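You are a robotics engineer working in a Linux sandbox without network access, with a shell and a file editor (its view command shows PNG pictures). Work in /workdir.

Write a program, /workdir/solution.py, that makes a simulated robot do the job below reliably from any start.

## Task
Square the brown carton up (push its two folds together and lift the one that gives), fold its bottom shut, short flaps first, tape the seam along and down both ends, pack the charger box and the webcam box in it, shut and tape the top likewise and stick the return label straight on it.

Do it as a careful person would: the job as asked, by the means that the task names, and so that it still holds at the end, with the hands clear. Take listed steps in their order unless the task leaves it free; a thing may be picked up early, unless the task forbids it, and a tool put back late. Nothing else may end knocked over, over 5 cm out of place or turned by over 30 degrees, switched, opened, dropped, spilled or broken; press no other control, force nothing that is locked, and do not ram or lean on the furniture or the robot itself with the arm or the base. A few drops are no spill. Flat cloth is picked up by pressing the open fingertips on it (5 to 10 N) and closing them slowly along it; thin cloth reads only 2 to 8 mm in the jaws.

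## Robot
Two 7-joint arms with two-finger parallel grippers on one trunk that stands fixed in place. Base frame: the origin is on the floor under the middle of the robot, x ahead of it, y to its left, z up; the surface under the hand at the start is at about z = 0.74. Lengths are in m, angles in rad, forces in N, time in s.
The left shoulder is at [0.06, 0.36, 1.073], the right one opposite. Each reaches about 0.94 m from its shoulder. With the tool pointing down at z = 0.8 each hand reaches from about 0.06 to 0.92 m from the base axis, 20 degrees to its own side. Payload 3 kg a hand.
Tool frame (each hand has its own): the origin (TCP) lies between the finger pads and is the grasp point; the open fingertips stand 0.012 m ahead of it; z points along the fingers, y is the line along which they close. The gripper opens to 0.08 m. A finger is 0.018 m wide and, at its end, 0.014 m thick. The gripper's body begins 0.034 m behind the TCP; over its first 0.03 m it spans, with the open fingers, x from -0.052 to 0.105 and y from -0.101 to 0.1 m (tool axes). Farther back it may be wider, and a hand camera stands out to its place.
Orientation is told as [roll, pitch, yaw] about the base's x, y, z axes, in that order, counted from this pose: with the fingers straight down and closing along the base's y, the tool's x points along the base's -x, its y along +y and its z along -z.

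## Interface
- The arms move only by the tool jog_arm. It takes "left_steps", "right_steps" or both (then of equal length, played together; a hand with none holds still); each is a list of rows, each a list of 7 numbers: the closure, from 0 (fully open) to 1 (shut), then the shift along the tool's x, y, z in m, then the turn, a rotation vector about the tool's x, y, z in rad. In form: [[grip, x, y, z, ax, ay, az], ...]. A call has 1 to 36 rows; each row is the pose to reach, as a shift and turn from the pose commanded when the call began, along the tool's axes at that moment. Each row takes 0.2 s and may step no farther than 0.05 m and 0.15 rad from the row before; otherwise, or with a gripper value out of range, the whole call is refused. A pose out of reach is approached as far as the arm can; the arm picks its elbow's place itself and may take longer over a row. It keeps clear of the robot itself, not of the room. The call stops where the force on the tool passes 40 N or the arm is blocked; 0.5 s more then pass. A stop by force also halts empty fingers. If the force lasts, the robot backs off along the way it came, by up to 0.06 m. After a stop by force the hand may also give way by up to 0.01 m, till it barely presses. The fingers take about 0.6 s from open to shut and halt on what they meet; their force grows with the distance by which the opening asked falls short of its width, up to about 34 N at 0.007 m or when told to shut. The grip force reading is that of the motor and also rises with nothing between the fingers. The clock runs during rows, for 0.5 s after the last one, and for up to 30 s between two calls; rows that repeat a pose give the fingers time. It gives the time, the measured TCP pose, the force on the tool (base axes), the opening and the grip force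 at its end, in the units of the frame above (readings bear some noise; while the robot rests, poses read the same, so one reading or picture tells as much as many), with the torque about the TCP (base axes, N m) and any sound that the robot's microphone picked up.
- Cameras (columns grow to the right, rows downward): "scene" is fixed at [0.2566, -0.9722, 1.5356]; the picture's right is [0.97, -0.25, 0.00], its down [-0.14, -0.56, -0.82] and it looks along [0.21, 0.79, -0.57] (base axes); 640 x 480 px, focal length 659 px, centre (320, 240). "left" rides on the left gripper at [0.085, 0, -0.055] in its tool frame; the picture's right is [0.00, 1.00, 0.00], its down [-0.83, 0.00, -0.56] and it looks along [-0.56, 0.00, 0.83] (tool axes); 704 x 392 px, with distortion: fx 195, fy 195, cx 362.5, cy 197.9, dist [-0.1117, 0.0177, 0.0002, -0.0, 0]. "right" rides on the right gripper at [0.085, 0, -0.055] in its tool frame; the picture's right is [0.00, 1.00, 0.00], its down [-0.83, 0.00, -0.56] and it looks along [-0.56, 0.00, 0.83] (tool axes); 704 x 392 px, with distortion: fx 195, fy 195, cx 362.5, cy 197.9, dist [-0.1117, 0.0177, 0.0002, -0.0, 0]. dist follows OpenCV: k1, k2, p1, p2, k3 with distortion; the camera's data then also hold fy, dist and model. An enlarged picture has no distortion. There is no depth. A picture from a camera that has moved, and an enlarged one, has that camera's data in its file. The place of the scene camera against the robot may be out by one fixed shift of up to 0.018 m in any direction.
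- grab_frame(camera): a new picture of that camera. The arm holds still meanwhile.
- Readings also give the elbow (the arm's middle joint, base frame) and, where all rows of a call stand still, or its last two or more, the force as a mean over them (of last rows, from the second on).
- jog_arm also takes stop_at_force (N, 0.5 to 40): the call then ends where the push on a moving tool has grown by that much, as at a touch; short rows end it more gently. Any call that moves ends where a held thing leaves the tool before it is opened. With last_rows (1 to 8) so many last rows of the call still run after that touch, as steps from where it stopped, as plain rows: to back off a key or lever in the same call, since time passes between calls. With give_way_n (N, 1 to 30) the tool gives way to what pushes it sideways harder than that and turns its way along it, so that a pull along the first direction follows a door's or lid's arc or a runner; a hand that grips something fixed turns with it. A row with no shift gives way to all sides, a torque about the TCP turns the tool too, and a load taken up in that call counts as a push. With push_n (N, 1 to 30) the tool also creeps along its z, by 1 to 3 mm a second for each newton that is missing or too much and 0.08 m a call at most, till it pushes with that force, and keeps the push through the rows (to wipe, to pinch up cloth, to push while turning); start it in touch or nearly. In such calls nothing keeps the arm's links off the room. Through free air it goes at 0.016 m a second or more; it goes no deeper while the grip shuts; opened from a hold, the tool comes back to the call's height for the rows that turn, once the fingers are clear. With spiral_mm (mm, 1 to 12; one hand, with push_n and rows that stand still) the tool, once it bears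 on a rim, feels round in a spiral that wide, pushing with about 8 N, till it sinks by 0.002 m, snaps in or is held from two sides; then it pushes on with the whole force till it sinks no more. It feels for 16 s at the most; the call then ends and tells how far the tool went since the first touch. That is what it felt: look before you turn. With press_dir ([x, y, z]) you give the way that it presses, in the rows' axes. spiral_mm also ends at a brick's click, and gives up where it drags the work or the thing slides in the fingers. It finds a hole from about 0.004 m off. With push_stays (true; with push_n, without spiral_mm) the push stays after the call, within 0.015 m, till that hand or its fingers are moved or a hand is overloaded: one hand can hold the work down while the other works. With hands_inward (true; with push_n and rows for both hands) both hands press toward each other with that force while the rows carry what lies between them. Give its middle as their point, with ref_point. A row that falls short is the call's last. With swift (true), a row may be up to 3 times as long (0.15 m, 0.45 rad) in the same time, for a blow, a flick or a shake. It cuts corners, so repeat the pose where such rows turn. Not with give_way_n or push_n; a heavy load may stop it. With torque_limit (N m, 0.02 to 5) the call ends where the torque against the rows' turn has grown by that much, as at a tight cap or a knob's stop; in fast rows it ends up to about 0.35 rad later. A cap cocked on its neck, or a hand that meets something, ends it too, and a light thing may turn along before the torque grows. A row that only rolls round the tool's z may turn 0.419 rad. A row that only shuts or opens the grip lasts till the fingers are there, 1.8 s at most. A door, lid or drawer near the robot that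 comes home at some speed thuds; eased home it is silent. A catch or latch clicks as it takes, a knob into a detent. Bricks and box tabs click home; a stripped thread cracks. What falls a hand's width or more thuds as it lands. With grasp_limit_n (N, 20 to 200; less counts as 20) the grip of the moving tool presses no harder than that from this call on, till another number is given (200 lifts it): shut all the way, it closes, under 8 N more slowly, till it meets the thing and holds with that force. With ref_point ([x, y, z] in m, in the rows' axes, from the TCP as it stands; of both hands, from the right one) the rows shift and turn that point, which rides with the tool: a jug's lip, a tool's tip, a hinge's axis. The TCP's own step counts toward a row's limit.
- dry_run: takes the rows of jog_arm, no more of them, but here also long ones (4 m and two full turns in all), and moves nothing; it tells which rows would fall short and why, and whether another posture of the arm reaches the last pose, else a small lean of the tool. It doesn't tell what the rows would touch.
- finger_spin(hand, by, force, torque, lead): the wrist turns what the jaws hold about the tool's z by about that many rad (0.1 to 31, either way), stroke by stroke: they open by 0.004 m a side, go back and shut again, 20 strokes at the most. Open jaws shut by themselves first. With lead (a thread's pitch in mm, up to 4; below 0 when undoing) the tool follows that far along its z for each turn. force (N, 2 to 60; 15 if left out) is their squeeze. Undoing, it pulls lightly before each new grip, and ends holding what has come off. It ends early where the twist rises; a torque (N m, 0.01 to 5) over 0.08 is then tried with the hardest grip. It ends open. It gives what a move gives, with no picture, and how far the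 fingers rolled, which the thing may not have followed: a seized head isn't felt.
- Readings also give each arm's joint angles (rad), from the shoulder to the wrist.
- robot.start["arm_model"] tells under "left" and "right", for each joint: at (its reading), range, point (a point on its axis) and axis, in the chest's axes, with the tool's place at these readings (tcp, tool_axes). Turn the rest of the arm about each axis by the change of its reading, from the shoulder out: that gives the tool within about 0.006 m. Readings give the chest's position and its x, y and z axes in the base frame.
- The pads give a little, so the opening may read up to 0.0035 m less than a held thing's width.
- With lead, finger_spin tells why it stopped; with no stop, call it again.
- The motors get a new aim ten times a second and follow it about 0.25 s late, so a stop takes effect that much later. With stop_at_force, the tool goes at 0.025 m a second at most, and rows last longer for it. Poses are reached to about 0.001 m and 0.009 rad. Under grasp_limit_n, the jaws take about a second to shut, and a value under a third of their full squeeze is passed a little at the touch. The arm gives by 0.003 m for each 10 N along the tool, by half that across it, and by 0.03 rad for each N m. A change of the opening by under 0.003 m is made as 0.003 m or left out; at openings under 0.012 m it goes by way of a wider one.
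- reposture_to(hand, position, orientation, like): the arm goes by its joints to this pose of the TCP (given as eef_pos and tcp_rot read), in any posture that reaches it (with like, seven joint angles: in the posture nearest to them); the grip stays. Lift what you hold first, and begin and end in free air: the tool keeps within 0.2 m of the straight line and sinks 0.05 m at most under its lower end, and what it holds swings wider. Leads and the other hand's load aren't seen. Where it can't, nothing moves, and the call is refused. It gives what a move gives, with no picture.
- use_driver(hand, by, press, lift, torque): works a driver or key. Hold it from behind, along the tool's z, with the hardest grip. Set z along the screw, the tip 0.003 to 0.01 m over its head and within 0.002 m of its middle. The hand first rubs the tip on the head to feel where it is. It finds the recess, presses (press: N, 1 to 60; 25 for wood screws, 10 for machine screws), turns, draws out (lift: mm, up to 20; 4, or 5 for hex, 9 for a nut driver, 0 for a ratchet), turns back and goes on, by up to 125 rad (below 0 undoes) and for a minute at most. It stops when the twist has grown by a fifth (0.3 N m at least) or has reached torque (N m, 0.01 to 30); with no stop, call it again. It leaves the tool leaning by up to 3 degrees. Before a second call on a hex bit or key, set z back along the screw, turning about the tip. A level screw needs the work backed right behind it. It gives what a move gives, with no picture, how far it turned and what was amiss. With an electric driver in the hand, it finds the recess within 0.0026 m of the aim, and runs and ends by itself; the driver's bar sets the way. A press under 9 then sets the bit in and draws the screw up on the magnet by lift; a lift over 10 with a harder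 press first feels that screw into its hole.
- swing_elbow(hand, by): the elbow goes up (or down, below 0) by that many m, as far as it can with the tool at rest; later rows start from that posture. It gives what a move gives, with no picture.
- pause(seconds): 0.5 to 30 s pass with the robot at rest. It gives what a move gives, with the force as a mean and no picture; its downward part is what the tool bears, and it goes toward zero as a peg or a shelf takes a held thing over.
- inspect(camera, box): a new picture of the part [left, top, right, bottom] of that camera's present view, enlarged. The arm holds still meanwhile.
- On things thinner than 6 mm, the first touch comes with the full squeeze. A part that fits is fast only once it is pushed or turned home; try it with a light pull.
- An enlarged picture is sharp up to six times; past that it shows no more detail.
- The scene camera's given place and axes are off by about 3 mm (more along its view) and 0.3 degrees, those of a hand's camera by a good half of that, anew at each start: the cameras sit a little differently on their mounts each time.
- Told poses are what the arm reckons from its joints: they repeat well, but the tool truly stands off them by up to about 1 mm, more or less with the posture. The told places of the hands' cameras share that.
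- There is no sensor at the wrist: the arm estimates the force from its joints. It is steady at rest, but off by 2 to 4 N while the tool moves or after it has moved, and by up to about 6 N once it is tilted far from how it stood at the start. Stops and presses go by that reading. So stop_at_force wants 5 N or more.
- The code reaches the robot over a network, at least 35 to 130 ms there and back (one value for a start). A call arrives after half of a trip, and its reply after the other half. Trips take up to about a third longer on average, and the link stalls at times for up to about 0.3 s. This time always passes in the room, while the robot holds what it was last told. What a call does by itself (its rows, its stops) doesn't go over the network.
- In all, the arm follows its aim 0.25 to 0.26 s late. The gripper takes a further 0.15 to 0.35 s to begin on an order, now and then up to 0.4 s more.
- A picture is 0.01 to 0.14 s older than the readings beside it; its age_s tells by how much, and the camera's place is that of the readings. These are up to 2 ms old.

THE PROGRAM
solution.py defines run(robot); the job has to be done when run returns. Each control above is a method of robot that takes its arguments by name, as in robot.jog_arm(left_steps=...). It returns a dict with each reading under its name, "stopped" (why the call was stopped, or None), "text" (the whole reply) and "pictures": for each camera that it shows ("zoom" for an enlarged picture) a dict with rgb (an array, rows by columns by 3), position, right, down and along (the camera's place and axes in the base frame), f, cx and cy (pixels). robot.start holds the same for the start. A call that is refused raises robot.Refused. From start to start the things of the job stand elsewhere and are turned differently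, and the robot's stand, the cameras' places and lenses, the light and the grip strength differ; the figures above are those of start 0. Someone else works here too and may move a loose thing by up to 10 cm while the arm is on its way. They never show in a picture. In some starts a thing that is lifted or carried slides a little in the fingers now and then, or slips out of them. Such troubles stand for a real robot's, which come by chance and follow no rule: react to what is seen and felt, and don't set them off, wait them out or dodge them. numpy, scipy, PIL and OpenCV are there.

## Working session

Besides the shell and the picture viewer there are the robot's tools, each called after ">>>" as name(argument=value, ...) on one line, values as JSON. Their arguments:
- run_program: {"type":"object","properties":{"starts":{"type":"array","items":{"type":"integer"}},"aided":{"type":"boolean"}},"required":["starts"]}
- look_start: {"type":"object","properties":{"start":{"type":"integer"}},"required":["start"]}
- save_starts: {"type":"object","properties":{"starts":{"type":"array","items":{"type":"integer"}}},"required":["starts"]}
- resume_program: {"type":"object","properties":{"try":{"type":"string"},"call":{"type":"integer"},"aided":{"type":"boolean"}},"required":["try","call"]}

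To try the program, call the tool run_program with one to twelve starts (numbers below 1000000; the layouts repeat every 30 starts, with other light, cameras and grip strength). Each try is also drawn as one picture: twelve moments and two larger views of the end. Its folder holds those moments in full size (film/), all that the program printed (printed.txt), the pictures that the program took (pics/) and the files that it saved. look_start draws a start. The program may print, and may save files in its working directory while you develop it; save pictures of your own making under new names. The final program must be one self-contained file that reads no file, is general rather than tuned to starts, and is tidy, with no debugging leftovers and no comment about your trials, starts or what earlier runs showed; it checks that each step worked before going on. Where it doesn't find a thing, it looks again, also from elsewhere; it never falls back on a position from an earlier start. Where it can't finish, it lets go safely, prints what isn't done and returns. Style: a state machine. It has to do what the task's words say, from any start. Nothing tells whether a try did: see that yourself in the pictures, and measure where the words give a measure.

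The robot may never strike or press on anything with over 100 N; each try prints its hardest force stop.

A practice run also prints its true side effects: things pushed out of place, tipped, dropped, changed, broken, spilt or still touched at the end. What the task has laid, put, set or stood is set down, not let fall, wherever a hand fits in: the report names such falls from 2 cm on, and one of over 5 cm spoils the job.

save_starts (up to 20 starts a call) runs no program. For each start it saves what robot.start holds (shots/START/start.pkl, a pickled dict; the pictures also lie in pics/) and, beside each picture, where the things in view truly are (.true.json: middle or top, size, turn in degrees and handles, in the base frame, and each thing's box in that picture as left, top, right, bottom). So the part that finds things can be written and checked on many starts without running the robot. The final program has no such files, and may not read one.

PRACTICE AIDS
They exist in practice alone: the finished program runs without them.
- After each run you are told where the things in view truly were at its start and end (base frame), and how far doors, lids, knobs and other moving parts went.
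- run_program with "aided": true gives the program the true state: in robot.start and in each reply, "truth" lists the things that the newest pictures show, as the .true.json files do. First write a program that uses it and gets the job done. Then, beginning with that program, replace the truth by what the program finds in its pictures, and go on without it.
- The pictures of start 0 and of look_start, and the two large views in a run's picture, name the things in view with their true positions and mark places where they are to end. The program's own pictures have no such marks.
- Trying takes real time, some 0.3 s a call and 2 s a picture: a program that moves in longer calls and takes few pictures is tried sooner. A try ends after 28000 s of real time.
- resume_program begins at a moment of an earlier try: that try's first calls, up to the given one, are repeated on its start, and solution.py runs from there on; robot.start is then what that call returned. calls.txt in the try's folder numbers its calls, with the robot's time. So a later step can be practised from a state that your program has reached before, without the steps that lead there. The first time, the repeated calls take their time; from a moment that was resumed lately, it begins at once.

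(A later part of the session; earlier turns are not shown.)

```bash
cd /workdir; cat src/f_see.py
```

```text
# ---------------------------------------------------------------- seeing

class View:
    """A picture of a hand's camera. Colours are told against the grey of the table top."""

    def __init__(self, picture, arms):
        self.camera = Pose(vec(*picture['position']),
                           np.column_stack([picture['right'], picture['down'], picture['along']]))
        self.focus, self.centre = vec(picture['f'], picture['fy']), vec(picture['cx'], picture['cy'])
        self.bend = picture['dist'][:2]
        self.rgb = cv2.GaussianBlur(picture['rgb'].astype(np.float32), (0, 0), 0.7) + 2
        self.size = self.rgb.shape[1::-1]
        rows, columns = np.indices(self.rgb.shape[:2])
        bent = (np.dstack([columns, rows]) - self.centre) / self.focus
        straight = bent
        for _ in range(12):
            straight = 0.3 * straight + 0.7 * bent / self.bending(straight)
        rays = np.dstack([straight, np.ones(rows.shape)]) @ self.camera.R.T
        self.rays = (rays / np.linalg.norm(rays, axis=2, keepdims=True)).astype(np.float32)
        self.open = ~self.hidden_by(*arms)
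        self.on_table = self.rays[..., 2] < -0.6
        self.maps = {}

    def bending(self, points):
        square = (points * points).sum(-1, keepdims=True)
        return 1 + square * (self.bend[0] + square * self.bend[1])

    def project(self, points):
        local = self.camera.inverse() @ points
        straight = local[..., :2] / np.maximum(local[..., 2:], 0.01)
        straight = straight / np.maximum(1, np.linalg.norm(straight, axis=-1, keepdims=True) / 3.5)
        return self.centre + self.focus * straight * self.bending(straight)

    def hidden_by(self, centres, radii):
        offsets = centres - self.camera.p
        distances = np.linalg.norm(offsets, axis=1)
        apart = distances > radii + 0.02
        toward = (offsets / distances[:, None])[apart].astype(np.float32)
        covered = (self.rays[::4, ::4] @ toward.T > np.sqrt(1 - (radii / distances)[apart] ** 2)).any(2)
        return cv2.resize(cv2.dilate(covered.astype(np.uint8), np.ones((3, 3))), self.size) > 0

    def silhouette(self, faces):
        mask = np.zeros(self.open.shape, np.uint8)
        for outline in np.round(self.project(faces) * 16).astype(np.int32):
            cv2.fillPoly(mask, [outline], 1, cv2.LINE_8, 4)
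        return mask

    def table_colour(self, usual):
        """The log colour that the table top has, or would have, at each pixel."""
        logs = np.log(self.rgb)
        tint = logs[..., [0, 2]] - logs[..., 1:2]
        grey = area = self.on_table & self.open & (self.rgb[..., 1] > 50)
        middle = usual[[0, 2]] - usual[1]
        for reach in (0.16, 0.1, 0.07, 0.05, 0.05):
            grey = area & (np.linalg.norm(tint - middle, axis=2) < reach)
            if grey.sum() < 3000:
                return np.broadcast_to(usual, logs.shape), usual
            middle = np.median(tint[grey], 0)
        level = np.median(logs[grey, 1])
        field = np.full(grey.shape, level, np.float32)
        for above in (0.2, 0.12, 0.1):
            off = logs[..., 1] - field
            weight = (grey & (off < above) & (off > -0.3)).astype(np.float32)
            field = (smooth(weight * logs[..., 1]) + 0.01 * level) / (smooth(weight) + 0.01)
        cast = vec(middle[0], 0, middle[1])
        return field[..., None] + cast, level + cast

    def classify(self, usual):
        """Maps each kind of surface, from -1 (surely not) through 0 (unknown) to 1. Gives the table's colour."""
        reference, usual = self.table_colour(usual)
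        red, green, blue = (np.log(self.rgb) - reference).astype(np.float32).transpose(2, 0, 1)
        redness, blueness = red - green, blue - green
        tint = np.hypot(redness, blueness)
        warmth, blush = 1.45 * redness - 2.15 * blueness, redness + 0.68 * blueness
        lit = (self.rgb[..., 1] - 14) / 8
        white = np.minimum((green - 0.14) / 0.1, (0.16 - tint) / 0.04)
        dark = np.minimum((-0.4 - green) / 0.25, (-0.08 - warmth) / 0.15)
        grey = np.minimum((0.1 - tint) / 0.05, (green + 0.7) / 0.2)
        cream = np.minimum.reduce([(redness - blueness - 0.035) / 0.03, (green + 0.3) / 0.2, (0.2 - tint) / 0.05])
        kinds = {'card': np.minimum.reduce([(warmth - 0.5) / 0.4, (0.3 - blush) / 0.1, lit]),
                 'tape': np.minimum((warmth - 1.6) / 0.3, lit),
                 'roll': np.minimum.reduce([(warmth - 0.6) / 0.5, (0.4 - blush) / 0.2, lit]),
                 'red': np.minimum((blush - 0.4) / 0.35, lit),
                 'teal': np.maximum(np.minimum((-redness - 0.18) / 0.15, lit), np.minimum((green - 0.1) / 0.1, 0)),
                 'white': white, 'feeder': np.maximum(dark, white), 'paper': np.maximum(cream, white),
                 'grey': np.maximum(grey, -0.15)}
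        for kind, values in kinds.items():
            values = np.clip(values, -1, 1)
            if kind in ('card', 'roll', 'paper', 'feeder', 'white'):
                values = np.where(self.on_table, values, np.clip(values, -0.1 if kind == 'paper' else -1, 0.1))
            elif kind == 'grey':
                values = np.where(self.rays[..., 2] < -0.65, values, -0.15)
            self.maps[kind] = values * self.open
        self.maps['warmth'] = warmth
        return usual

    def evidence(self, kind, faces):
        mask = self.silhouette(faces)
        return cv2.mean(self.maps[kind], mask)[0] * cv2.countNonZero(mask)

    def sample(self, kind, points):
        """A map's values at points in space; 0 outside the picture."""
        pixels = self.project(points).astype(np.float32)
        return cv2.remap(self.maps[kind], pixels[..., 0], pixels[..., 1], cv2.INTER_LINEAR)


def smooth(image):
    small = cv2.resize(image, None, fx=0.125, fy=0.125, interpolation=cv2.INTER_AREA)
    return cv2.resize(cv2.GaussianBlur(small, (0, 0), 5), image.shape[::-1])


def quad(*corners):
    corners = np.array(corners, float)
    shares = np.linspace(0, 1, 6, endpoint=False)[:, None, None]
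    return (corners + shares * (np.roll(corners, -1, 0) - corners)).swapaxes(0, 1).reshape(1, -1, 3)


def plate(x0, x1, y0, y1, z):
    return quad((x0, y0, z), (x1, y0, z), (x1, y1, z), (x0, y1, z))


def disc(x, y, z, radius):
    return np.array([[(x + radius * cosd(angle), y + radius * sind(angle), z) for angle in range(0, 360, 15)]])


def prism(face, height, every=6):
    """A level plate or disc with the sides that reach from it down by a height."""
    rim = face[0, ::every]
    sides = [quad(a, b, b - height * Z, a - height * Z) for a, b in zip(rim, np.roll(rim, -1, 0))]
    return np.vstack([face, *sides])


class Shape(namedtuple('Shape', 'parts turns extras size', defaults=[(), None])):
    """What a thing looks like: parts(*extras) gives (kind of surface, faces) pairs in the thing's frame.

    It is sought in the given turns against the table. Extras are further measures, each as (usual value, spread).
    The carton's shapes have a size: half its extent in x and in y, and its height.
    """

    @property
    def usual_parts(self):
        return self.parts(*(usual for usual, _ in self.extras))


Sight = namedtuple('Sight', 'place extras match')


def climb(cost, values, steps):
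    """Values of lower cost, sought in steps of about that size."""
    simplex = values + np.vstack([np.zeros(len(values)), np.diag(steps)])
    return minimize(cost, values, method='Nelder-Mead',
                    options={'initial_simplex': simplex, 'maxfev': 18 * len(values), 'xatol': 0, 'fatol': 0}).x


def fit(views, shape, start, steps, rounds):
    """Climbs from (x, y, yaw, *extras) to where the shape covers the most of its colours."""
    usual, spread = np.reshape(shape.extras, (-1, 2)).T

    def cost(values):
        return -evidence(views, shape, values) + 30 * (((values[3:] - usual) / spread) ** 2).sum()
    values = vec(*start)
    for shrink in (1, 0.4, 0.15)[:rounds]:
        values = climb(cost, values, shrink * vec(*steps, *spread))
    return -cost(values), values


def evidence(views, shape, values):
    place = spot(*values[:3])
    return sum(view.evidence(kind, place @ faces) for kind, faces in shape.parts(*values[3:]) for view in views)


def match(views, shape, place, extras):
    """Near 1 where the shape is filled with its colours and they end at its outline; 0 if it is out of sight."""
    inside, around = [], []
    for kind, faces in shape.parts(*extras):
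        area = seen = 0
        for view in views:
            mask = view.silhouette(place @ faces)
            rim = cv2.dilate(mask, np.ones((13, 13))) > cv2.dilate(mask, np.ones((3, 3)))
            inside.append(view.maps[kind][(mask > 0) & view.open & view.on_table])
            around.append(view.maps[kind][rim & view.open & view.on_table])
            area, seen = area + mask.sum(), seen + np.count_nonzero(inside[-1])
        if seen < max(50, area / 5):
            return 0.0
    inside, around = np.concatenate(inside), np.concatenate(around)
    return (inside > 0).sum() / np.count_nonzero(inside) - (around > 0).sum() / max(len(around), 50)


def likely_places(views, shape, area, count=6):
    """Rough places (x, y, yaw) where the shape's plan covers the most of its colours, as seen from above."""
    cell = max(0.005, max(np.ptp(faces[..., :2]) for _, faces in shape.usual_parts) / 50)
    x, y = (np.arange(-half, half, cell) for half in area.half[:2])
    ground = area.pose @ np.dstack([*np.meshgrid(x, y), np.zeros((len(y), len(x)))]) * (1, 1, 0) + TABLE_Z * Z
    layers = [(faces, sum(view.sample(kind, ground + np.median(faces[..., 2]) * Z) for view in views))
              for kind, faces in shape.usual_parts]
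    found = []
    for turn in shape.turns:
        total = 0
        for faces, seen in layers:
            plan = np.zeros((81, 81), np.float32)
            for outline in np.round((faces @ rot(Z, turn).T)[..., :2] / cell + 40).astype(np.int32):
                cv2.fillPoly(plan, [outline], 1)
            total = total + cv2.filter2D(seen, -1, plan, borderType=cv2.BORDER_CONSTANT)
        for peak in np.argwhere((total == cv2.dilate(total, np.ones((15, 15)))) & (total > max(0, total.max() / 2))):
            found.append((total[tuple(peak)], *ground[tuple(peak)][:2], area.pose.yaw + turn))
    chosen = []
    for _, *place in sorted(found, reverse=True):
        if all(math.dist(place[:2], other[:2]) > 0.04 or abs(wrap(place[2] - other[2])) > 25 for other in chosen):
            chosen.append(place)
    return chosen[:count]


def locate(views, shape, area, expected=None):
    """Where a thing lies: near the expected place, or else anywhere in the area."""
    usual = [value for value, _ in shape.extras]

    def sight(starts):
        rough = [fit(views, shape, start, (0.012, 0.012, 7), 1) for start in starts]
        _, values = fit(views, shape, max(rough, key=lambda result: result[0])[1], (0.004, 0.004, 2), 3)
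        place = spot(*values[:3])
        return Sight(place, values[3:], match(views, shape, place, values[3:]))
    best = Sight(None, None, 0.0)
    if expected is not None:
        best = sight([(*expected.p[:2], expected.yaw, *usual)])
        if best.match > 0.7 and best.place.gap_to(expected)[0] < 0.02:
            return best
    starts = [(*place, *usual) for place in likely_places(views, shape, area)]
    return max([best, sight(starts)], key=lambda found: found.match) if starts else best


def slid(along, across, droop):
    """Where the gun is against where it was gripped, once it has slid and pivoted between the fingers."""
    R = rot(Y, droop)
    return Pose(GUN_GRIP.p - R @ GUN_GRIP.p + vec(along, 0, across), R)


def locate_held_gun(view, gripped):
    """How the gun has slid from the pose in which it was gripped, and the share of its shape that has its colours."""
    spread = vec(0.006, 0.003, 8)

    def cost(values):
        pose = gripped @ slid(*values)
        return 30 * ((values / spread) ** 2).sum() - sum(view.evidence(kind, pose @ faces) for kind, faces in HELD_GUN)
    values = min((vec(0, 0, droop) for droop in range(-6, 19, 2)), key=cost)
    for shrink in (0.5, 0.2, 0.1):
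        values = climb(cost, values, shrink * spread)
    inside = np.concatenate([view.maps[kind][(view.silhouette(gripped @ slid(*values) @ faces) > 0) & view.open]
                             for kind, faces in HELD_GUN])
    return slid(*values), (inside > 0).sum() / max(len(inside), 500)


# ---------------------------------------------------------------- what the things look like

def rigid(*parts):
    return lambda: parts


def lying_carton(angle):
    """The squared carton on its long wall, open toward the robot."""
    reach = LONG_WALL / 2 + FLAP
    upper = vec(0, -WIDTH * cosd(angle), WIDTH * sind(angle) + BOARD)
    corners = [vec(0, -END, 0), vec(0, END, 0), vec(0, END, BOARD) + upper, vec(0, -END, BOARD) + upper]
    return [('card', np.vstack([quad(a - reach * X, a + reach * X, b + reach * X, b - reach * X)
                                for a, b in zip(corners, corners[1:] + corners[:1])]))]


def standing_carton(top, closed, near, far, left, right):
    """The carton with its long flaps' creases at that height and its upper flaps folded in by these angles."""
    faces = [plate(-SIDE, SIDE, -END, END, 0)] if closed else []
    for out, along, angle, crease in ((-SIDE * X, END * Y, near, top), (SIDE * X, END * Y, far, top),
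                                      (END * Y, SIDE * X, left, top - BOARD), (-END * Y, SIDE * X, right, top - BOARD)):
        hinge, span = out + crease * Z, along - 1.5 * BOARD * unit(along)
        edge = hinge + FLAP * (cosd(angle) * Z - sind(angle) * unit(out))
        faces += [quad(out - along, out + along, hinge + along, hinge - along),
                  quad(hinge - span, hinge + span, edge + span, edge - span)]
    return [('card', np.vstack(faces))]


def lying(angle):
    return Shape(lying_carton, range(-60, 61, 15), ((angle, 15),),
                 (TUBE / 2, END + 0.01 + WIDTH * cosd(angle), WIDTH * sind(angle) + 0.01))


def standing(upright, long, short):
    """The carton upright or bottom up, its upper flaps folded in by about these (angle, spread)."""
    crease = UPRIGHT if upright else BOTTOM_UP
    size = SIDE + FLAP * max(0, -sind(long[0])), END, crease + BOARD + FLAP * max(cosd(long[0]), cosd(short[0]))
    return Shape(lambda *angles: standing_carton(crease, upright, *angles), range(-60, 61, 15),
                 (long, long, short, short), size)


UNFOLDED, SPREAD, SPRUNG, LEVEL, TAPED = (0, 6), (-52, 15), (53, 12), (88, 5), (90, 1)


def parcel(kind, length, width, height):
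    top = plate(-length / 2, length / 2, -width / 2, width / 2, height)
    return Shape(rigid((kind, top if kind == 'white' else prism(top, height))), range(0, 180, 15))


TABLE_TOP = plate(-0.275, 0.275, -0.4, 0.4, 0)
TABLE = Shape(rigid(('grey', TABLE_TOP)), range(-70, 71, 10))
LEAFLET_TOP = vec(0.116, 0, 0.28)
LEAFLET = Shape(rigid(('paper', quad(-0.21 * Y, 0.21 * Y, 0.21 * Y + LEAFLET_TOP, -0.21 * Y + LEAFLET_TOP))),
                (-15, 0, 15))
FLAT_CARTON = Shape(rigid(('card', plate(-0.1265, 0.1265, -0.185, 0.185, 0.006))), range(-60, 61, 10), size=FLAT)
GUN = Shape(rigid(('roll', np.vstack([disc(*ROLL, z, 0.055) for z in (0.005, 0.03, 0.052)])),
                  *[('red', prism(plate(-0.058, 0.069, -0.01, 0.01, 0.045), 0.03)),
                    ('red', disc(*ROLL, 0.052, 0.037))] * 2), range(0, 360, 10))
HELD_GUN = [('tape', prism(disc(*ROLL, 0.053, 0.056), 0.048, 2)),
            ('red', prism(plate(-0.06, 0.069, -0.008, 0.008, 0.045), 0.032))]
LABEL_FACE = plate(-0.057, 0.057, -0.038, 0.038, LABEL_HEIGHT)
FEEDER = Shape(rigid(('feeder', prism(plate(-0.022, 0.081, -0.056, 0.056, 0.07), 0.07))), range(-60, 61, 15))
LABEL = Shape(rigid(*FEEDER.usual_parts, *[('white', LABEL_FACE)] * 2), FEEDER.turns)
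STUCK_LABEL = Shape(rigid(('white', plate(-0.038, 0.038, -0.057, 0.057, LID))), range(0, 180, 15))
```

```bash
cd /workdir; cat src/g_eyes.py
```

```text
# ---------------------------------------------------------------- what is known of the table

LOOKOUTS = [both(lambda side: Pose(vec(x, y + 0.23 * side, z), DOWN))
            for x, y, z in ((0.415, -0.15, 1.2), (0.47, -0.08, 1.17), (0.38, -0.22, 1.24))]


def straight(x, y, yaw=0.0):
    return Pose(vec(x, y, 0), rot(Z, yaw))


class World:
    """Where the things are, and what they look like at present."""

    def __init__(self):
        self.shapes = {'table': TABLE, 'leaflet': LEAFLET, 'carton': FLAT_CARTON, 'tape gun': GUN, 'label': LABEL,
                       **{name: parcel(box.kind, *box.size) for name, box in PARCELS.items()}}
        self.places = {}
        self.extras = {}
        self.greys = dict.fromkeys(HANDS, np.log(vec(146, 146, 142)))
        self.views = {}

    @property
    def area(self):
        return Block.on(self.places['table'], (-0.3, -0.43, 0), (0.3, 0.43, 0))

    def outline(self, name):
        parts = self.shapes[name].parts(*self.extras[name]) if name in self.extras else self.shapes[name].usual_parts
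        return self.places[name] @ np.vstack([faces for _, faces in parts])

    def classify(self, ignored=()):
        """Tells the colours of the newest views. Those of the ignored things do not count as anything else's."""
        for hand, view in self.views.items():
            if 'table' in self.places:
                view.on_table = view.silhouette(self.places['table'] @ TABLE_TOP) > 0
            for name in ignored:
                if name in self.places:
                    view.on_table &= cv2.dilate(view.silhouette(self.outline(name)), np.ones((5, 5))) == 0
            self.greys[hand] = view.classify(self.greys[hand])

    def sight(self, name, shape, expected):
        """The best fit of a thing's shape in the newest views. A poorer match will do where it was expected."""
        if name == 'table':
            self.classify()
            return locate(self.views.values(), shape, Block.on(spot(0, 0, 0), (0.1, -0.9, 0), (1.2, 0.7, 0)))
        self.classify(LOOKALIKES[name])
        if name == 'leaflet':
            expected = self.places['table'] @ straight(0.11, 0)
        sight = locate(self.views.values(), shape, self.area, expected)
        if expected and sight.place and sight.place.gap_to(expected)[0] < 0.012:
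            return sight._replace(match=sight.match + 0.15)
        return sight

    def spy(self, name, *forms):
        """Looks for a thing, which may have any of the forms (expected place, shape). Tells whether it was found."""
        best, shape = Sight(None, None, 0.0), None
        for expected, form in forms or [(self.places.get(name), self.shapes[name])]:
            sight = self.sight(name, form, expected)
            if sight.match > best.match:
                best, shape = sight, form
            if best.match > 0.9:
                break
        if best.match < LEAST_MATCH.get(name, 0.55) + 0.15 * (len(forms) > 1):
            return False
        self.places[name], self.shapes[name], self.extras[name] = best.place, shape, best.extras
        return True

    def share(self, kind, faces):
        """The largest share of the faces that a view shows in those colours."""
        self.classify()
        return max((view.maps[kind][view.silhouette(faces) > 0] > 0).sum() / max(view.silhouette(faces).sum(), 100)
                   for view in self.views.values())

    def taped(self, top):
        """Whether each camera sees tape, warmer in colour than the card, on its half of the seam and its end wall."""
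        way = [(y, top) for y in np.arange(0, 0.105, 0.02)] + [(END, top - down) for down in (0.01, 0.02, 0.03)]
        contrasts = []
        for hand, view in self.views.items():
            points = vec(*([(x, HANDS[hand] * y, z) for x in (-0.006, 0.006, -0.05, 0.05)] for y, z in way))
            warmth = view.sample('warmth', self.places['carton'] @ points)
            contrasts.append(warmth[:, :2].min(1) - warmth[:, 2:].mean(1))
        return np.min(contrasts) > 0.35

    def label_on_lid(self):
        """How many degrees the label is turned against the carton; None if it is not on the lid."""
        carton = self.places['carton']
        self.classify()
        sight = locate(self.views.values(), STUCK_LABEL, Block.on(carton, (-SIDE, -END, 0), (SIDE, END, 0)))
        if sight.match > 0.4 and sight.place.gap_to(carton)[0] < SIDE:
            return wrap(sight.place.yaw - carton.yaw, 180)
        return None

    def expect_carton(self, place, shape):
        self.places['carton'], self.shapes['carton'] = place, shape
        self.extras.pop('carton', None)

    def blocks(self, carton=None):
        """The things as obstacles, by name; the carton may be thought of as having another (place, size)."""
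        if 'table' not in self.places:
            return {('table', 0): Block.on(spot(0, 0, 0), (0.2, -1, -0.1), (1.2, 1, 0.1))}
        place, size = carton or (self.places.get('carton'), self.shapes['carton'].size)
        places, half = {**self.places, 'carton': place}, vec(*size)
        extents = {'table': [((-0.275, -0.4, -0.1), (0.275, 0.4, 0))],
                   'carton': [(half * (-1, -1, 0), half)],
                   'tape gun': [((-0.06, -0.012, 0), (0.07, 0.012, 0.047)), ((0.18, -0.05, 0), (0.248, 0.01, 0.056))],
                   'label': [((-0.03, -0.06, 0), (0.085, 0.06, 0.076)), ((-0.057, -0.038, 0.07), (0, 0.038, 0.076))],
                   **{name: [(vec(*box.size) * (-0.5, -0.5, 0), vec(*box.size) * (0.5, 0.5, 1))]
                      for name, box in PARCELS.items()}}
        blocks = {(name, index): Block.on(places[name], low, high, 0.01)
                  for name, parts in extents.items() if places.get(name) for index, (low, high) in enumerate(parts)}
        if 'tape gun' in places:
            for turn in (0, 60, 120):
                blocks['tape gun', turn + 2] = Block.on(places['tape gun'] @ straight(*ROLL, turn),
                                                        (-0.053, -0.022, 0), (0.053, 0.022, 0.058), 0.01)
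        if 'leaflet' in places:
            board = Pose(LEAFLET_TOP / 2, axes(LEAFLET_TOP, X))
            blocks['leaflet', 0] = Block(places['leaflet'] @ board, vec(0.003, 0.21, 0.152), 0.03)
        blocks['wall', 0] = Block.on(places['table'], (0.28, -2, -1), (1, 2, 2))
        return blocks

    def room(self, place, half, name='carton'):
        """How far a thing of that half size would be, at a place, from the other things and the table's edges."""
        rim = place @ np.vstack([plate(-half[0], half[0], -half[1], half[1], z)[0] for z in (0.02, 0.002)])
        others = [block.clearance(rim, 0) for key, block in self.blocks().items() if key[0] not in ('table', name)]
        inset = (vec(0.275, 0.4) - np.abs(self.places['table'].inverse() @ rim)[:, :2]).min()
        return min(others), inset

    def slides(self, name, half, shifts):
        """The places, nearest first, to which a thing can slide by the shifts (x, y, yaw) without meeting another."""
        start = self.places[name]
        least = min(0.002, self.room(start, half, name)[0] - 0.001)
        for shift in sorted(shifts, key=lambda shift: math.hypot(shift[0], shift[1], shift[2] / 400)):
            place = start @ straight(*shift)
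            if all(self.room(start.toward(place, share), half, name)[0] >= least for share in (0.25, 0.5, 0.75)):
                yield place


LOOKALIKES = {'leaflet': (), 'carton': ('leaflet',), 'tape gun': ('leaflet', 'carton'), 'label': ('leaflet',),
              'charger box': ('leaflet', 'label'), 'webcam box': ('leaflet',)}
LEAST_MATCH = {'table': 0.35, 'leaflet': 0.4, 'tape gun': 0.5}
```

```bash
cd /workdir; sed -n 1,420p src/h_job.py
```

```text
# ---------------------------------------------------------------- the job

GUN_LEEWAY = 0.035
LYING_SHIFT = -0.028
TRIES = 4
STEPS = ('square the carton', 'fold the bottom', 'tape the bottom', *(f'pack the {name}' for name in PARCELS),
         'fold the top', 'tape the top', 'put the tape gun back', 'stick the label')

# Something for the arms to do, by any one of its options, with the carton at a (place, size)
Demand = namedtuple('Demand', 'options closure carton touched gun weight', defaults=[('carton',), False, 1.0])


class Job:
    """The state machine. Each state returns the next one, or raises Trouble.

    After trouble the hands are got clear, and the job goes on in the state that was named as the fallback.
    """

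    def __init__(self, robot):
        self.rig = Rig(robot)
        self.planner = Planner(robot.start)
        self.world = World()
        self.done = set()
        self.fallback = None
        self.load = None
        self.upright = False
        self.gun_home = None
        self.gun_grip = GUN_GRIP
        self.label_side = None
        self.packing = None
        self.work_place = None

    def run(self, state):
        setbacks = Counter()
        while state:
            self.fallback, name = state, (state.__name__, len(self.to_do))
            try:
                state = state()
            except Trouble as trouble:
                print(f'{state.__name__}: {trouble}')
                setbacks[name] += 1
                self.get_clear()
                state = self.fallback if setbacks[name] < TRIES else None
        self.leave()
        print('Not done: ' + ', '.join(self.to_do) if self.to_do else 'Done.')

    @property
    def to_do(self):
        return [step for step in STEPS if step not in self.done]

    @property
    def side(self):
        return 'top' if self.upright else 'bottom'

    @property
    def crease(self):
        return UPRIGHT if self.upright else BOTTOM_UP

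    @property
    def top(self):
        return LID if self.upright else BOTTOM

    @property
    def parcel(self):
        """The box that is to be packed next."""
        return next((name for name in PARCELS if f'pack the {name}' in self.to_do), None)

    # ------------------------------------------------------------ letting go

    def holds(self, name):
        hand, low, high = ('right', 0.015, 0.028) if name == 'tape gun' else ('left', 0.028, 0.062)
        return self.load == name and low < self.rig.width(hand) < high

    def get_clear(self):
        """Sets the carton down if it is carried, and lifts the hands off whatever they touch."""
        rig = self.rig
        if self.load == 'carton':
            rig.move(raised(rig.aim, -0.12), stride=0.005, stop_at_force=8)
            apart = 0.02 * unit(rig.aim['left'].p - rig.aim['right'].p)
            rig.move([dict(rig.aim)] * 3, closure=0.4)
            rig.move({hand: rig.aim[hand].shifted(side * apart) for hand, side in HANDS.items()}, stride=0.005)
        if self.load != 'label' and not self.holds(self.load):
            self.load = None
        for hand, loads in (('left', ('label', *PARCELS)), ('right', ('tape gun',))):
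            if self.load not in loads and rig.closure[hand] > 0.6:
                rig.move([{hand: rig.aim[hand]}] * 3, closure=0.3)
        rig.move({hand: pose.shifted(np.clip(TABLE_Z + 0.5 - pose.p[2], 0, 0.14) * Z)
                  for hand, pose in rig.aim.items()}, stride=0.015)

    def leave(self):
        """Puts down what is still held, and takes the hands away."""
        try:
            if self.holds('tape gun'):
                self.put_gun_back()
            elif self.parcel and self.holds(self.parcel):
                self.put_box_back()
            self.shape_hands(0)
            self.travel(self.planner.parked)
        except Trouble as trouble:
            print(f'leave: {trouble}')
            self.get_clear()

    # ------------------------------------------------------------ looking

    def look(self, hands=HANDS, at_gun=False):
        """Takes new views, in which the arms and the held gun count for nothing. The gun blinds the right camera."""
        postures, tools = self.rig.postures, {hand: hand_balls(self.rig.width(hand)) for hand in HANDS}
        if self.load == 'tape gun':
            hands = ['left']
            tools['right'] = np.vstack([tools['right'], *([] if at_gun else [gun_balls(self.gun_grip)])])
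        balls = [self.planner.arms[hand].balls(postures[hand], tools[hand]) for hand in HANDS]
        arms = [np.concatenate(part) for part in zip(*balls)]
        self.world.views = {hand: View(self.rig.picture(hand), arms) for hand in hands}

    def look_from(self, *lookouts):
        self.shape_hands(0, gun=self.load == 'tape gun')
        self.approach({index: [lookout] for index, lookout in enumerate(lookouts)}, self.scene(), 0.3)
        self.look()

    def find(self, name, *forms):
        """Finds a thing in the newest views, or else from other places."""
        for index in range(len(LOOKOUTS) + 1):
            if index:
                self.look_from(*LOOKOUTS[index - 1:], *LOOKOUTS[:index - 1])
            if self.world.spy(name, *forms):
                return self.world.places[name]
        raise Trouble(f'the {name} was not found')

    def look_round(self, *forms):
        """Looks at the whole table anew. Tells which of the forms (expected place, shape) the carton has."""
        self.look_from(*LOOKOUTS)
        self.find('carton', *forms)
        for name in list(self.world.places):
            if name not in ('table', 'leaflet', 'carton'):
                self.world.spy(name)
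        return next(index for index, (_, shape) in enumerate(forms) if shape is self.world.shapes['carton'])

    # ------------------------------------------------------------ getting there

    def shape_hands(self, closure, gun=False):
        """Tells the planner how wide the hands will be, and whether the gun is held."""
        self.planner.tool_balls = dict.fromkeys(HANDS, hand_balls(0.08 * (1 - closure)))
        if gun:
            self.planner.tool_balls['right'] = np.vstack([hand_balls(0.02), gun_balls(self.gun_grip)])

    def scene(self, *touched, carton=None):
        """The obstacles; what a hand holds is none."""
        blocks = {key: block for key, block in self.world.blocks(carton).items()
                  if key[0] != self.load or key[0] == 'label'}
        return Scene({key: block for key, block in blocks.items() if key[0] not in touched},
                     {key: block for key, block in blocks.items() if key[0] in touched})

    def best(self, options, scene, enough=0.75, least=0.0):
        """The option (a list of steps) with the best plan, as its key and that plan."""
        best = (None, Plan(-3.0, None, 'no way'))
        for key, steps in options.items():
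            plan = self.planner.rate(steps, scene, self.planner.parked, least)
            if plan.merit > best[1].merit:
                best, least = (key, plan), max(least, plan.merit)
            if plan.merit > enough:
                break
        return best

    def travel(self, goals):
        """Takes the arms by their joints to the goal postures."""
        for _ in range(3):
            merit, legs = self.planner.route(goals, self.scene(), self.rig.postures)
            if merit < 0:
                raise Trouble('there is no clear way for the arms')
            arrived = all(self.swing(hand, posture) for hand, passing in legs for posture in passing)
            if arrived and all(np.abs(self.rig.postures[hand] - goal).max() < 0.15 for hand, goal in goals.items()):
                return
        if not arrived:
            raise Trouble('the arms did not get there')

    def swing(self, hand, goal):
        """Moves an arm straight by its joints, or else only its hand along that way. Tells whether the hand arrived."""
        arm, start = self.planner.arms[hand], self.rig.postures[hand]
        way = np.linspace(start, goal, 1 + 4 * math.ceil(np.abs(goal - start).max() / 0.7))
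        for index in range(4, len(way), 4):
            if not self.rig.repose(hand, arm.pose(way[index]), way[index]):
                return not self.rig.move([{hand: arm.pose(posture)} for posture in way[index - 3:]])
        return True

    def approach(self, options, scene, enough=0.75):
        """Brings the hands to the first step of the best option, and gives its key."""
        key, plan = self.best(options, scene, enough)
        if plan.merit < 0:
            raise Trouble(f'the arms have no room ({plan.why})')
        self.travel(plan.postures)
        self.rig.go(options[key][0])
        return key

    def hover(self, name, options, closure, touched=()):
        """Comes over a thing for the best of options(place), until it is seen to lie there still.

        Gives its place and the key of the option.
        """
        for _ in range(4):
            place = self.world.places[name]
            self.shape_hands(closure, gun=self.load == 'tape gun')
            key = self.approach(options(place), self.scene(name, *touched))
            hands = list(options(place)[key][0])
            self.rig.grip(closure, *hands)
            self.look(hands)
            aims = dict(self.rig.aim)
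            found = self.find(name)
            far, angle = found.gap_to(place)
            if far < 0.015 and angle < 0.1 and all(aims[hand] is self.rig.aim[hand] for hand in HANDS):
                return found, key
        raise Trouble(f'the {name} does not stay where it was seen')

    def squeeze(self, step, gap, inward, force, stride):
        """Closes the hands in on the carton, from a gap, till they press with that force. Gives the gap then."""
        def pressure():
            return (self.rig.force('left') - self.rig.force('right')) @ inward / 2
        free = pressure()
        self.rig.go(step(gap), stride=0.004)
        while pressure() - free < force:
            gap -= stride
            if gap < -0.02:
                raise Trouble('the carton is not between the hands')
            self.rig.go(step(gap))
        return gap

    # ------------------------------------------------------------ choosing places

    def places_by(self, candidates, half, least_room, demands, enough, name='carton'):
        """The first of the candidate places that is good enough, else the best; gives its merit too.

        demands(place) yields what the arms have to do there.
        """
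        best = (-1.0, None)
        for place in candidates:
            others, inset = self.world.room(place, half, name)
            merit = 20 * (inset - least_room[1]) + 0.3
            if others < least_room[0] or inset < least_room[1] or merit <= best[0]:
                continue
            for demand in demands(place):
                merit = min(merit, self.merit(demand, best[0]))
                if merit <= max(best[0], 0):
                    break
            best = max(best, (merit, place), key=lambda option: option[0])
            if best[0] >= enough:
                break
        return best

    def merit(self, demand, least=0.0):
        self.shape_hands(demand.closure, demand.gun)
        scene = self.scene(*demand.touched, carton=demand.carton)
        _, plan = self.best(demand.options, scene, 0.6 / demand.weight, max(least, 0) / demand.weight)
        return demand.weight * plan.merit

    def open_places(self):
        """Places well out on the table, where the hands can roll the carton between them."""
        table = self.world.places['table']
        places = [table @ straight(x, y, yaw) for x in (-0.15, -0.11, -0.07, -0.04)
                  for y in (-0.08, -0.04, 0, 0.04, 0.08) for yaw in {0, round(-table.yaw / 2)}]
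        return sorted(places, key=lambda place: np.linalg.norm(place.p[:2] - (0.47, -0.13)) + abs(place.yaw) / 500)

    def turning(self, turnovers, *moves):
        """The demand to turn the carton over from start to end, for any one of the moves (start, end)."""
        clear = [(start, end) for start, end in moves
                 if min(self.world.room(start.toward(end, share), (SIDE, END))[0] for share in (0.3, 0.6, 1)) > 0.005]
        return Demand({(way, index): way.outline(*move) for index, move in enumerate(clear) for way in turnovers}, 0.55,
                      (moves[0][0], (SIDE, END, turnovers[0].tops[0])))

    def landing(self, turnovers, start, wanted=None):
        """Where to set the carton down after turning it: at the wanted place if possible. Gives merit and place."""
        return self.places_by([wanted] * bool(wanted) + self.open_places()[:14] + [start], (SIDE, END), (0.01, -0.005),
                              lambda end: [self.turning(turnovers, (start, end))], 0.5)

    def squaring_place(self):
        """The nearest place where the hands fit beside the flat carton, and its merit."""
        shifts = itertools.product(np.arange(-0.075, 0.11, 0.025), np.arange(-0.06, 0.07, 0.01), range(-24, 25, 8))

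        def demands(place):
            lying = place @ straight(0, LYING_SHIFT)
            yield Demand({0: along(place, squaring())}, 0.6, (place, FLAT), ('carton', 'table'))
            yield self.turning(STANDING_UP, *((lying, end) for end in [lying, *self.open_places()[:3]]))
        return self.places_by(self.world.slides('carton', FLAT, shifts), FLAT, (0.002, -0.04), demands, 0.4)

    def taping_demand(self, place):
        return Demand({0: along(place, taping(self.top, self.gun_grip))}, 0.35,
                      (place, (SIDE, END, self.crease + 0.055)), ('carton', 'tape gun'), gun=True)

    def can_tape(self):
        return self.merit(self.taping_demand(self.world.places['carton'])) > 0.03

    def working_place(self):
        """A place where the flaps can be folded and taped, and its merit."""
        world, crease = self.world, self.crease
        places = [world.places['table'] @ straight(x, y, yaw) for x in (-0.19, -0.173, -0.155, -0.13)
                  for y in np.arange(-0.15, 0.12, 0.035) for yaw in (10, 0, -8, -16, -24, -32, -40)]
        places.sort(key=lambda place: np.linalg.norm(place.p[:2] - (0.39, -0.16)) + abs(place.yaw + 20) / 250)

        def demands(place):
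            carton = place, (SIDE, END, crease + 0.055)
            yield self.taping_demand(place)
            yield Demand({0: along(world.places['tape gun'], taking_gun())}, 0.3, carton, ('tape gun', 'table'),
                         weight=1.5)
            yield Demand(short_options(place, crease), 0, carton)
            yield Demand(long_options(place, crease, self.upright), 1, carton)
            if self.upright:
                yield Demand(spreading_options(place), 1, carton)
                yield Demand(labelling_options(place, 1), 1, carton)
            else:
                yield self.turning(shifting(BOTTOM), (place, place))
        return self.places_by(places, (SIDE, END), (0.03, -0.02), demands, 0.5)

    def taking_place(self):
        """The nearest place where the hand fits round the next box, and its merit."""
        name, start = self.parcel, self.world.places[self.parcel]
        half = vec(*PARCELS[name].size) / 2
        shifts = itertools.product(np.arange(-0.1, 0.11, 0.025), np.arange(-0.1, 0.11, 0.025), (-40, -20, 0, 20, 40))

        def demands(place):
            yield Demand(self.packing_options(place), 0.08, None, (name, 'table', 'carton'))
            if start.gap_to(place) > (1e-6, 1e-6):
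                yield Demand(self.drawing_options(start, place), 0.7, None, (name,), weight=2.0)
        return self.places_by(self.world.slides(name, half, shifts), half, (0.0, 0.0), demands, 0.3, name)

    def choose_work_place(self):
        merit, self.work_place = self.working_place()
        if merit <= 0:
            raise Trouble('there is no place to work on the carton')

    # ------------------------------------------------------------ states: erecting the carton

    def survey(self):
        self.look_from(*LOOKOUTS)
        for name in self.world.shapes:
            self.find(name)
        return self.make_room

    def make_room(self):
        """Slides the flat carton aside if the hands would not fit beside it."""
        rig, start = self.rig, self.world.places['carton']
        merit, place = self.squaring_place()
        if not self.gun_home and (merit < 0.35 or self.working_place()[0] < 0.35):
            return self.move_gun_aside
        if merit <= 0:
            self.fallback = self.survey
            raise Trouble('there is no room beside the carton')
        far, angle = place.gap_to(start)
        if far > 0.001 or angle > 0.01:
            start, _ = self.hover('carton', lambda at: {0: [placed(at, on_flat(0.18)), placed(at, on_flat(0.01)),
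                                                            placed(place, on_flat(0.01))]}, 0.6, ['table'])
            rig.go(placed(start, on_flat(0.03)))
            rig.go(placed(start, on_flat(0.005)), stride=0.005)
            rig.go([placed(start.toward(place, share), on_flat(0.005)) for share in (0.25, 0.5, 0.75, 1)], stride=0.008)
            rig.go(placed(place, on_flat(0.1)), stride=0.02)
            self.world.places['carton'] = place
        return self.square

    def move_gun_aside(self):
        start = self.world.places['tape gun'] if self.holds('tape gun') else self.grasp_gun()
        end = self.beside_home(GUN_LEEWAY)
        self.rig.go([placed(at, {'right': GUN_GRIP.shifted(0.004 * Z)}) for at in (start, end)], stride=0.006)
        self.release_gun(end)
        return self.make_room

    def square(self):
        """Pushes the two folds together, lifts the one that gives, and holds the walls past square till they stay."""
        rig = self.rig
        self.fallback = self.make_room
        place, _ = self.hover('carton', lambda at: {0: along(at, squaring())}, 0.6, ['table'])
        self.fallback = self.check_square
        rig.go(placed(place, raised(on_folds(0, gap=0.007), 0.022)))
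        rig.go(placed(place, on_folds(0, gap=0.007)), stride=0.005, stop_at_force=15)
        gap = self.squeeze(lambda gap: placed(place, on_folds(0, gap=gap)), -0.002, place.R[:, 1], 23, 0.001)
        rig.go(along(place, opening((4, 6, 9, 12, 16, *range(20, 131, 5)), gap)), stride=0.007)
        rig.wait(20)
        rig.go(along(place, letting_down(gap)), stride=0.007)
        left, right = (place.inverse() @ rig.aim[hand] for hand in HANDS)
        rig.go(placed(place, {'left': left.shifted(0.01 * Y)}), stride=0.002)
        rig.go(along(place, [{'left': left.shifted(vec(0, 0.03, 0.06)), 'right': right.shifted(vec(0, -0.01, 0.01))},
                             {'left': left.shifted(vec(0, 0.07, 0.23)), 'right': right.shifted(vec(0, -0.04, 0.1))}]))
        self.world.expect_carton(place @ straight(0, LYING_SHIFT), lying(90))
        return self.check_square

    def check_square(self):
        world, place = self.world, self.world.places['carton']
        self.look_round((place, lying(90)), (place @ straight(0, WIDTH / 2), lying(20)))
        angle = world.extras['carton'][0]
        if angle < 70:
            self.fallback = self.flatten
            raise Trouble(f'the walls stand at {angle:.0f} degrees')
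        self.done.add('square the carton')
        return self.stand_up

    def flatten(self):
        """Presses the half-open carton flat again, for a new attempt."""
        rig, angle = self.rig, self.world.extras['carton'][0]
        self.fallback = self.check_square
        place, _ = self.hover('carton', lambda at: {0: along(at, flattening(angle))}, 0.6, ['table'])
        _, near, *down, away = along(place, flattening(angle))
        rig.go(near)
        rig.move(down, stride=0.005, stop_at_force=15)
        rig.wait(15)
        rig.go(away)
        self.world.expect_carton(place @ straight(0, -WIDTH / 2), FLAT_CARTON)
        return self.make_room

    def turn(self, turnovers, merit, end):
        """Clamps the carton by its end walls, turns it and sets it down at the end place."""
        rig = self.rig
        if merit <= 0:
            raise Trouble('there is no room to turn the carton')
        start, way = self.hover('carton', lambda at: {way: way.outline(at, end) for way in turnovers}, 0.55)
        rig.go(placed(start, way.taking(0.02)), stride=0.02, stop_at_force=15)
        self.load = 'carton'
        gap = self.squeeze(lambda gap: placed(start, way.taking(gap)), 0.0, start.R[:, 1], 11, 0.0015)
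        rig.go(way.way(start, end, gap), stride=0.015, turn=0.09)
        rig.go(placed(end, way.leaving(gap)), stride=0.003)
        rig.go(placed(end, way.leaving(0.02)), stride=0.005)
        self.load = None
        self.world.places['carton'] = end
```

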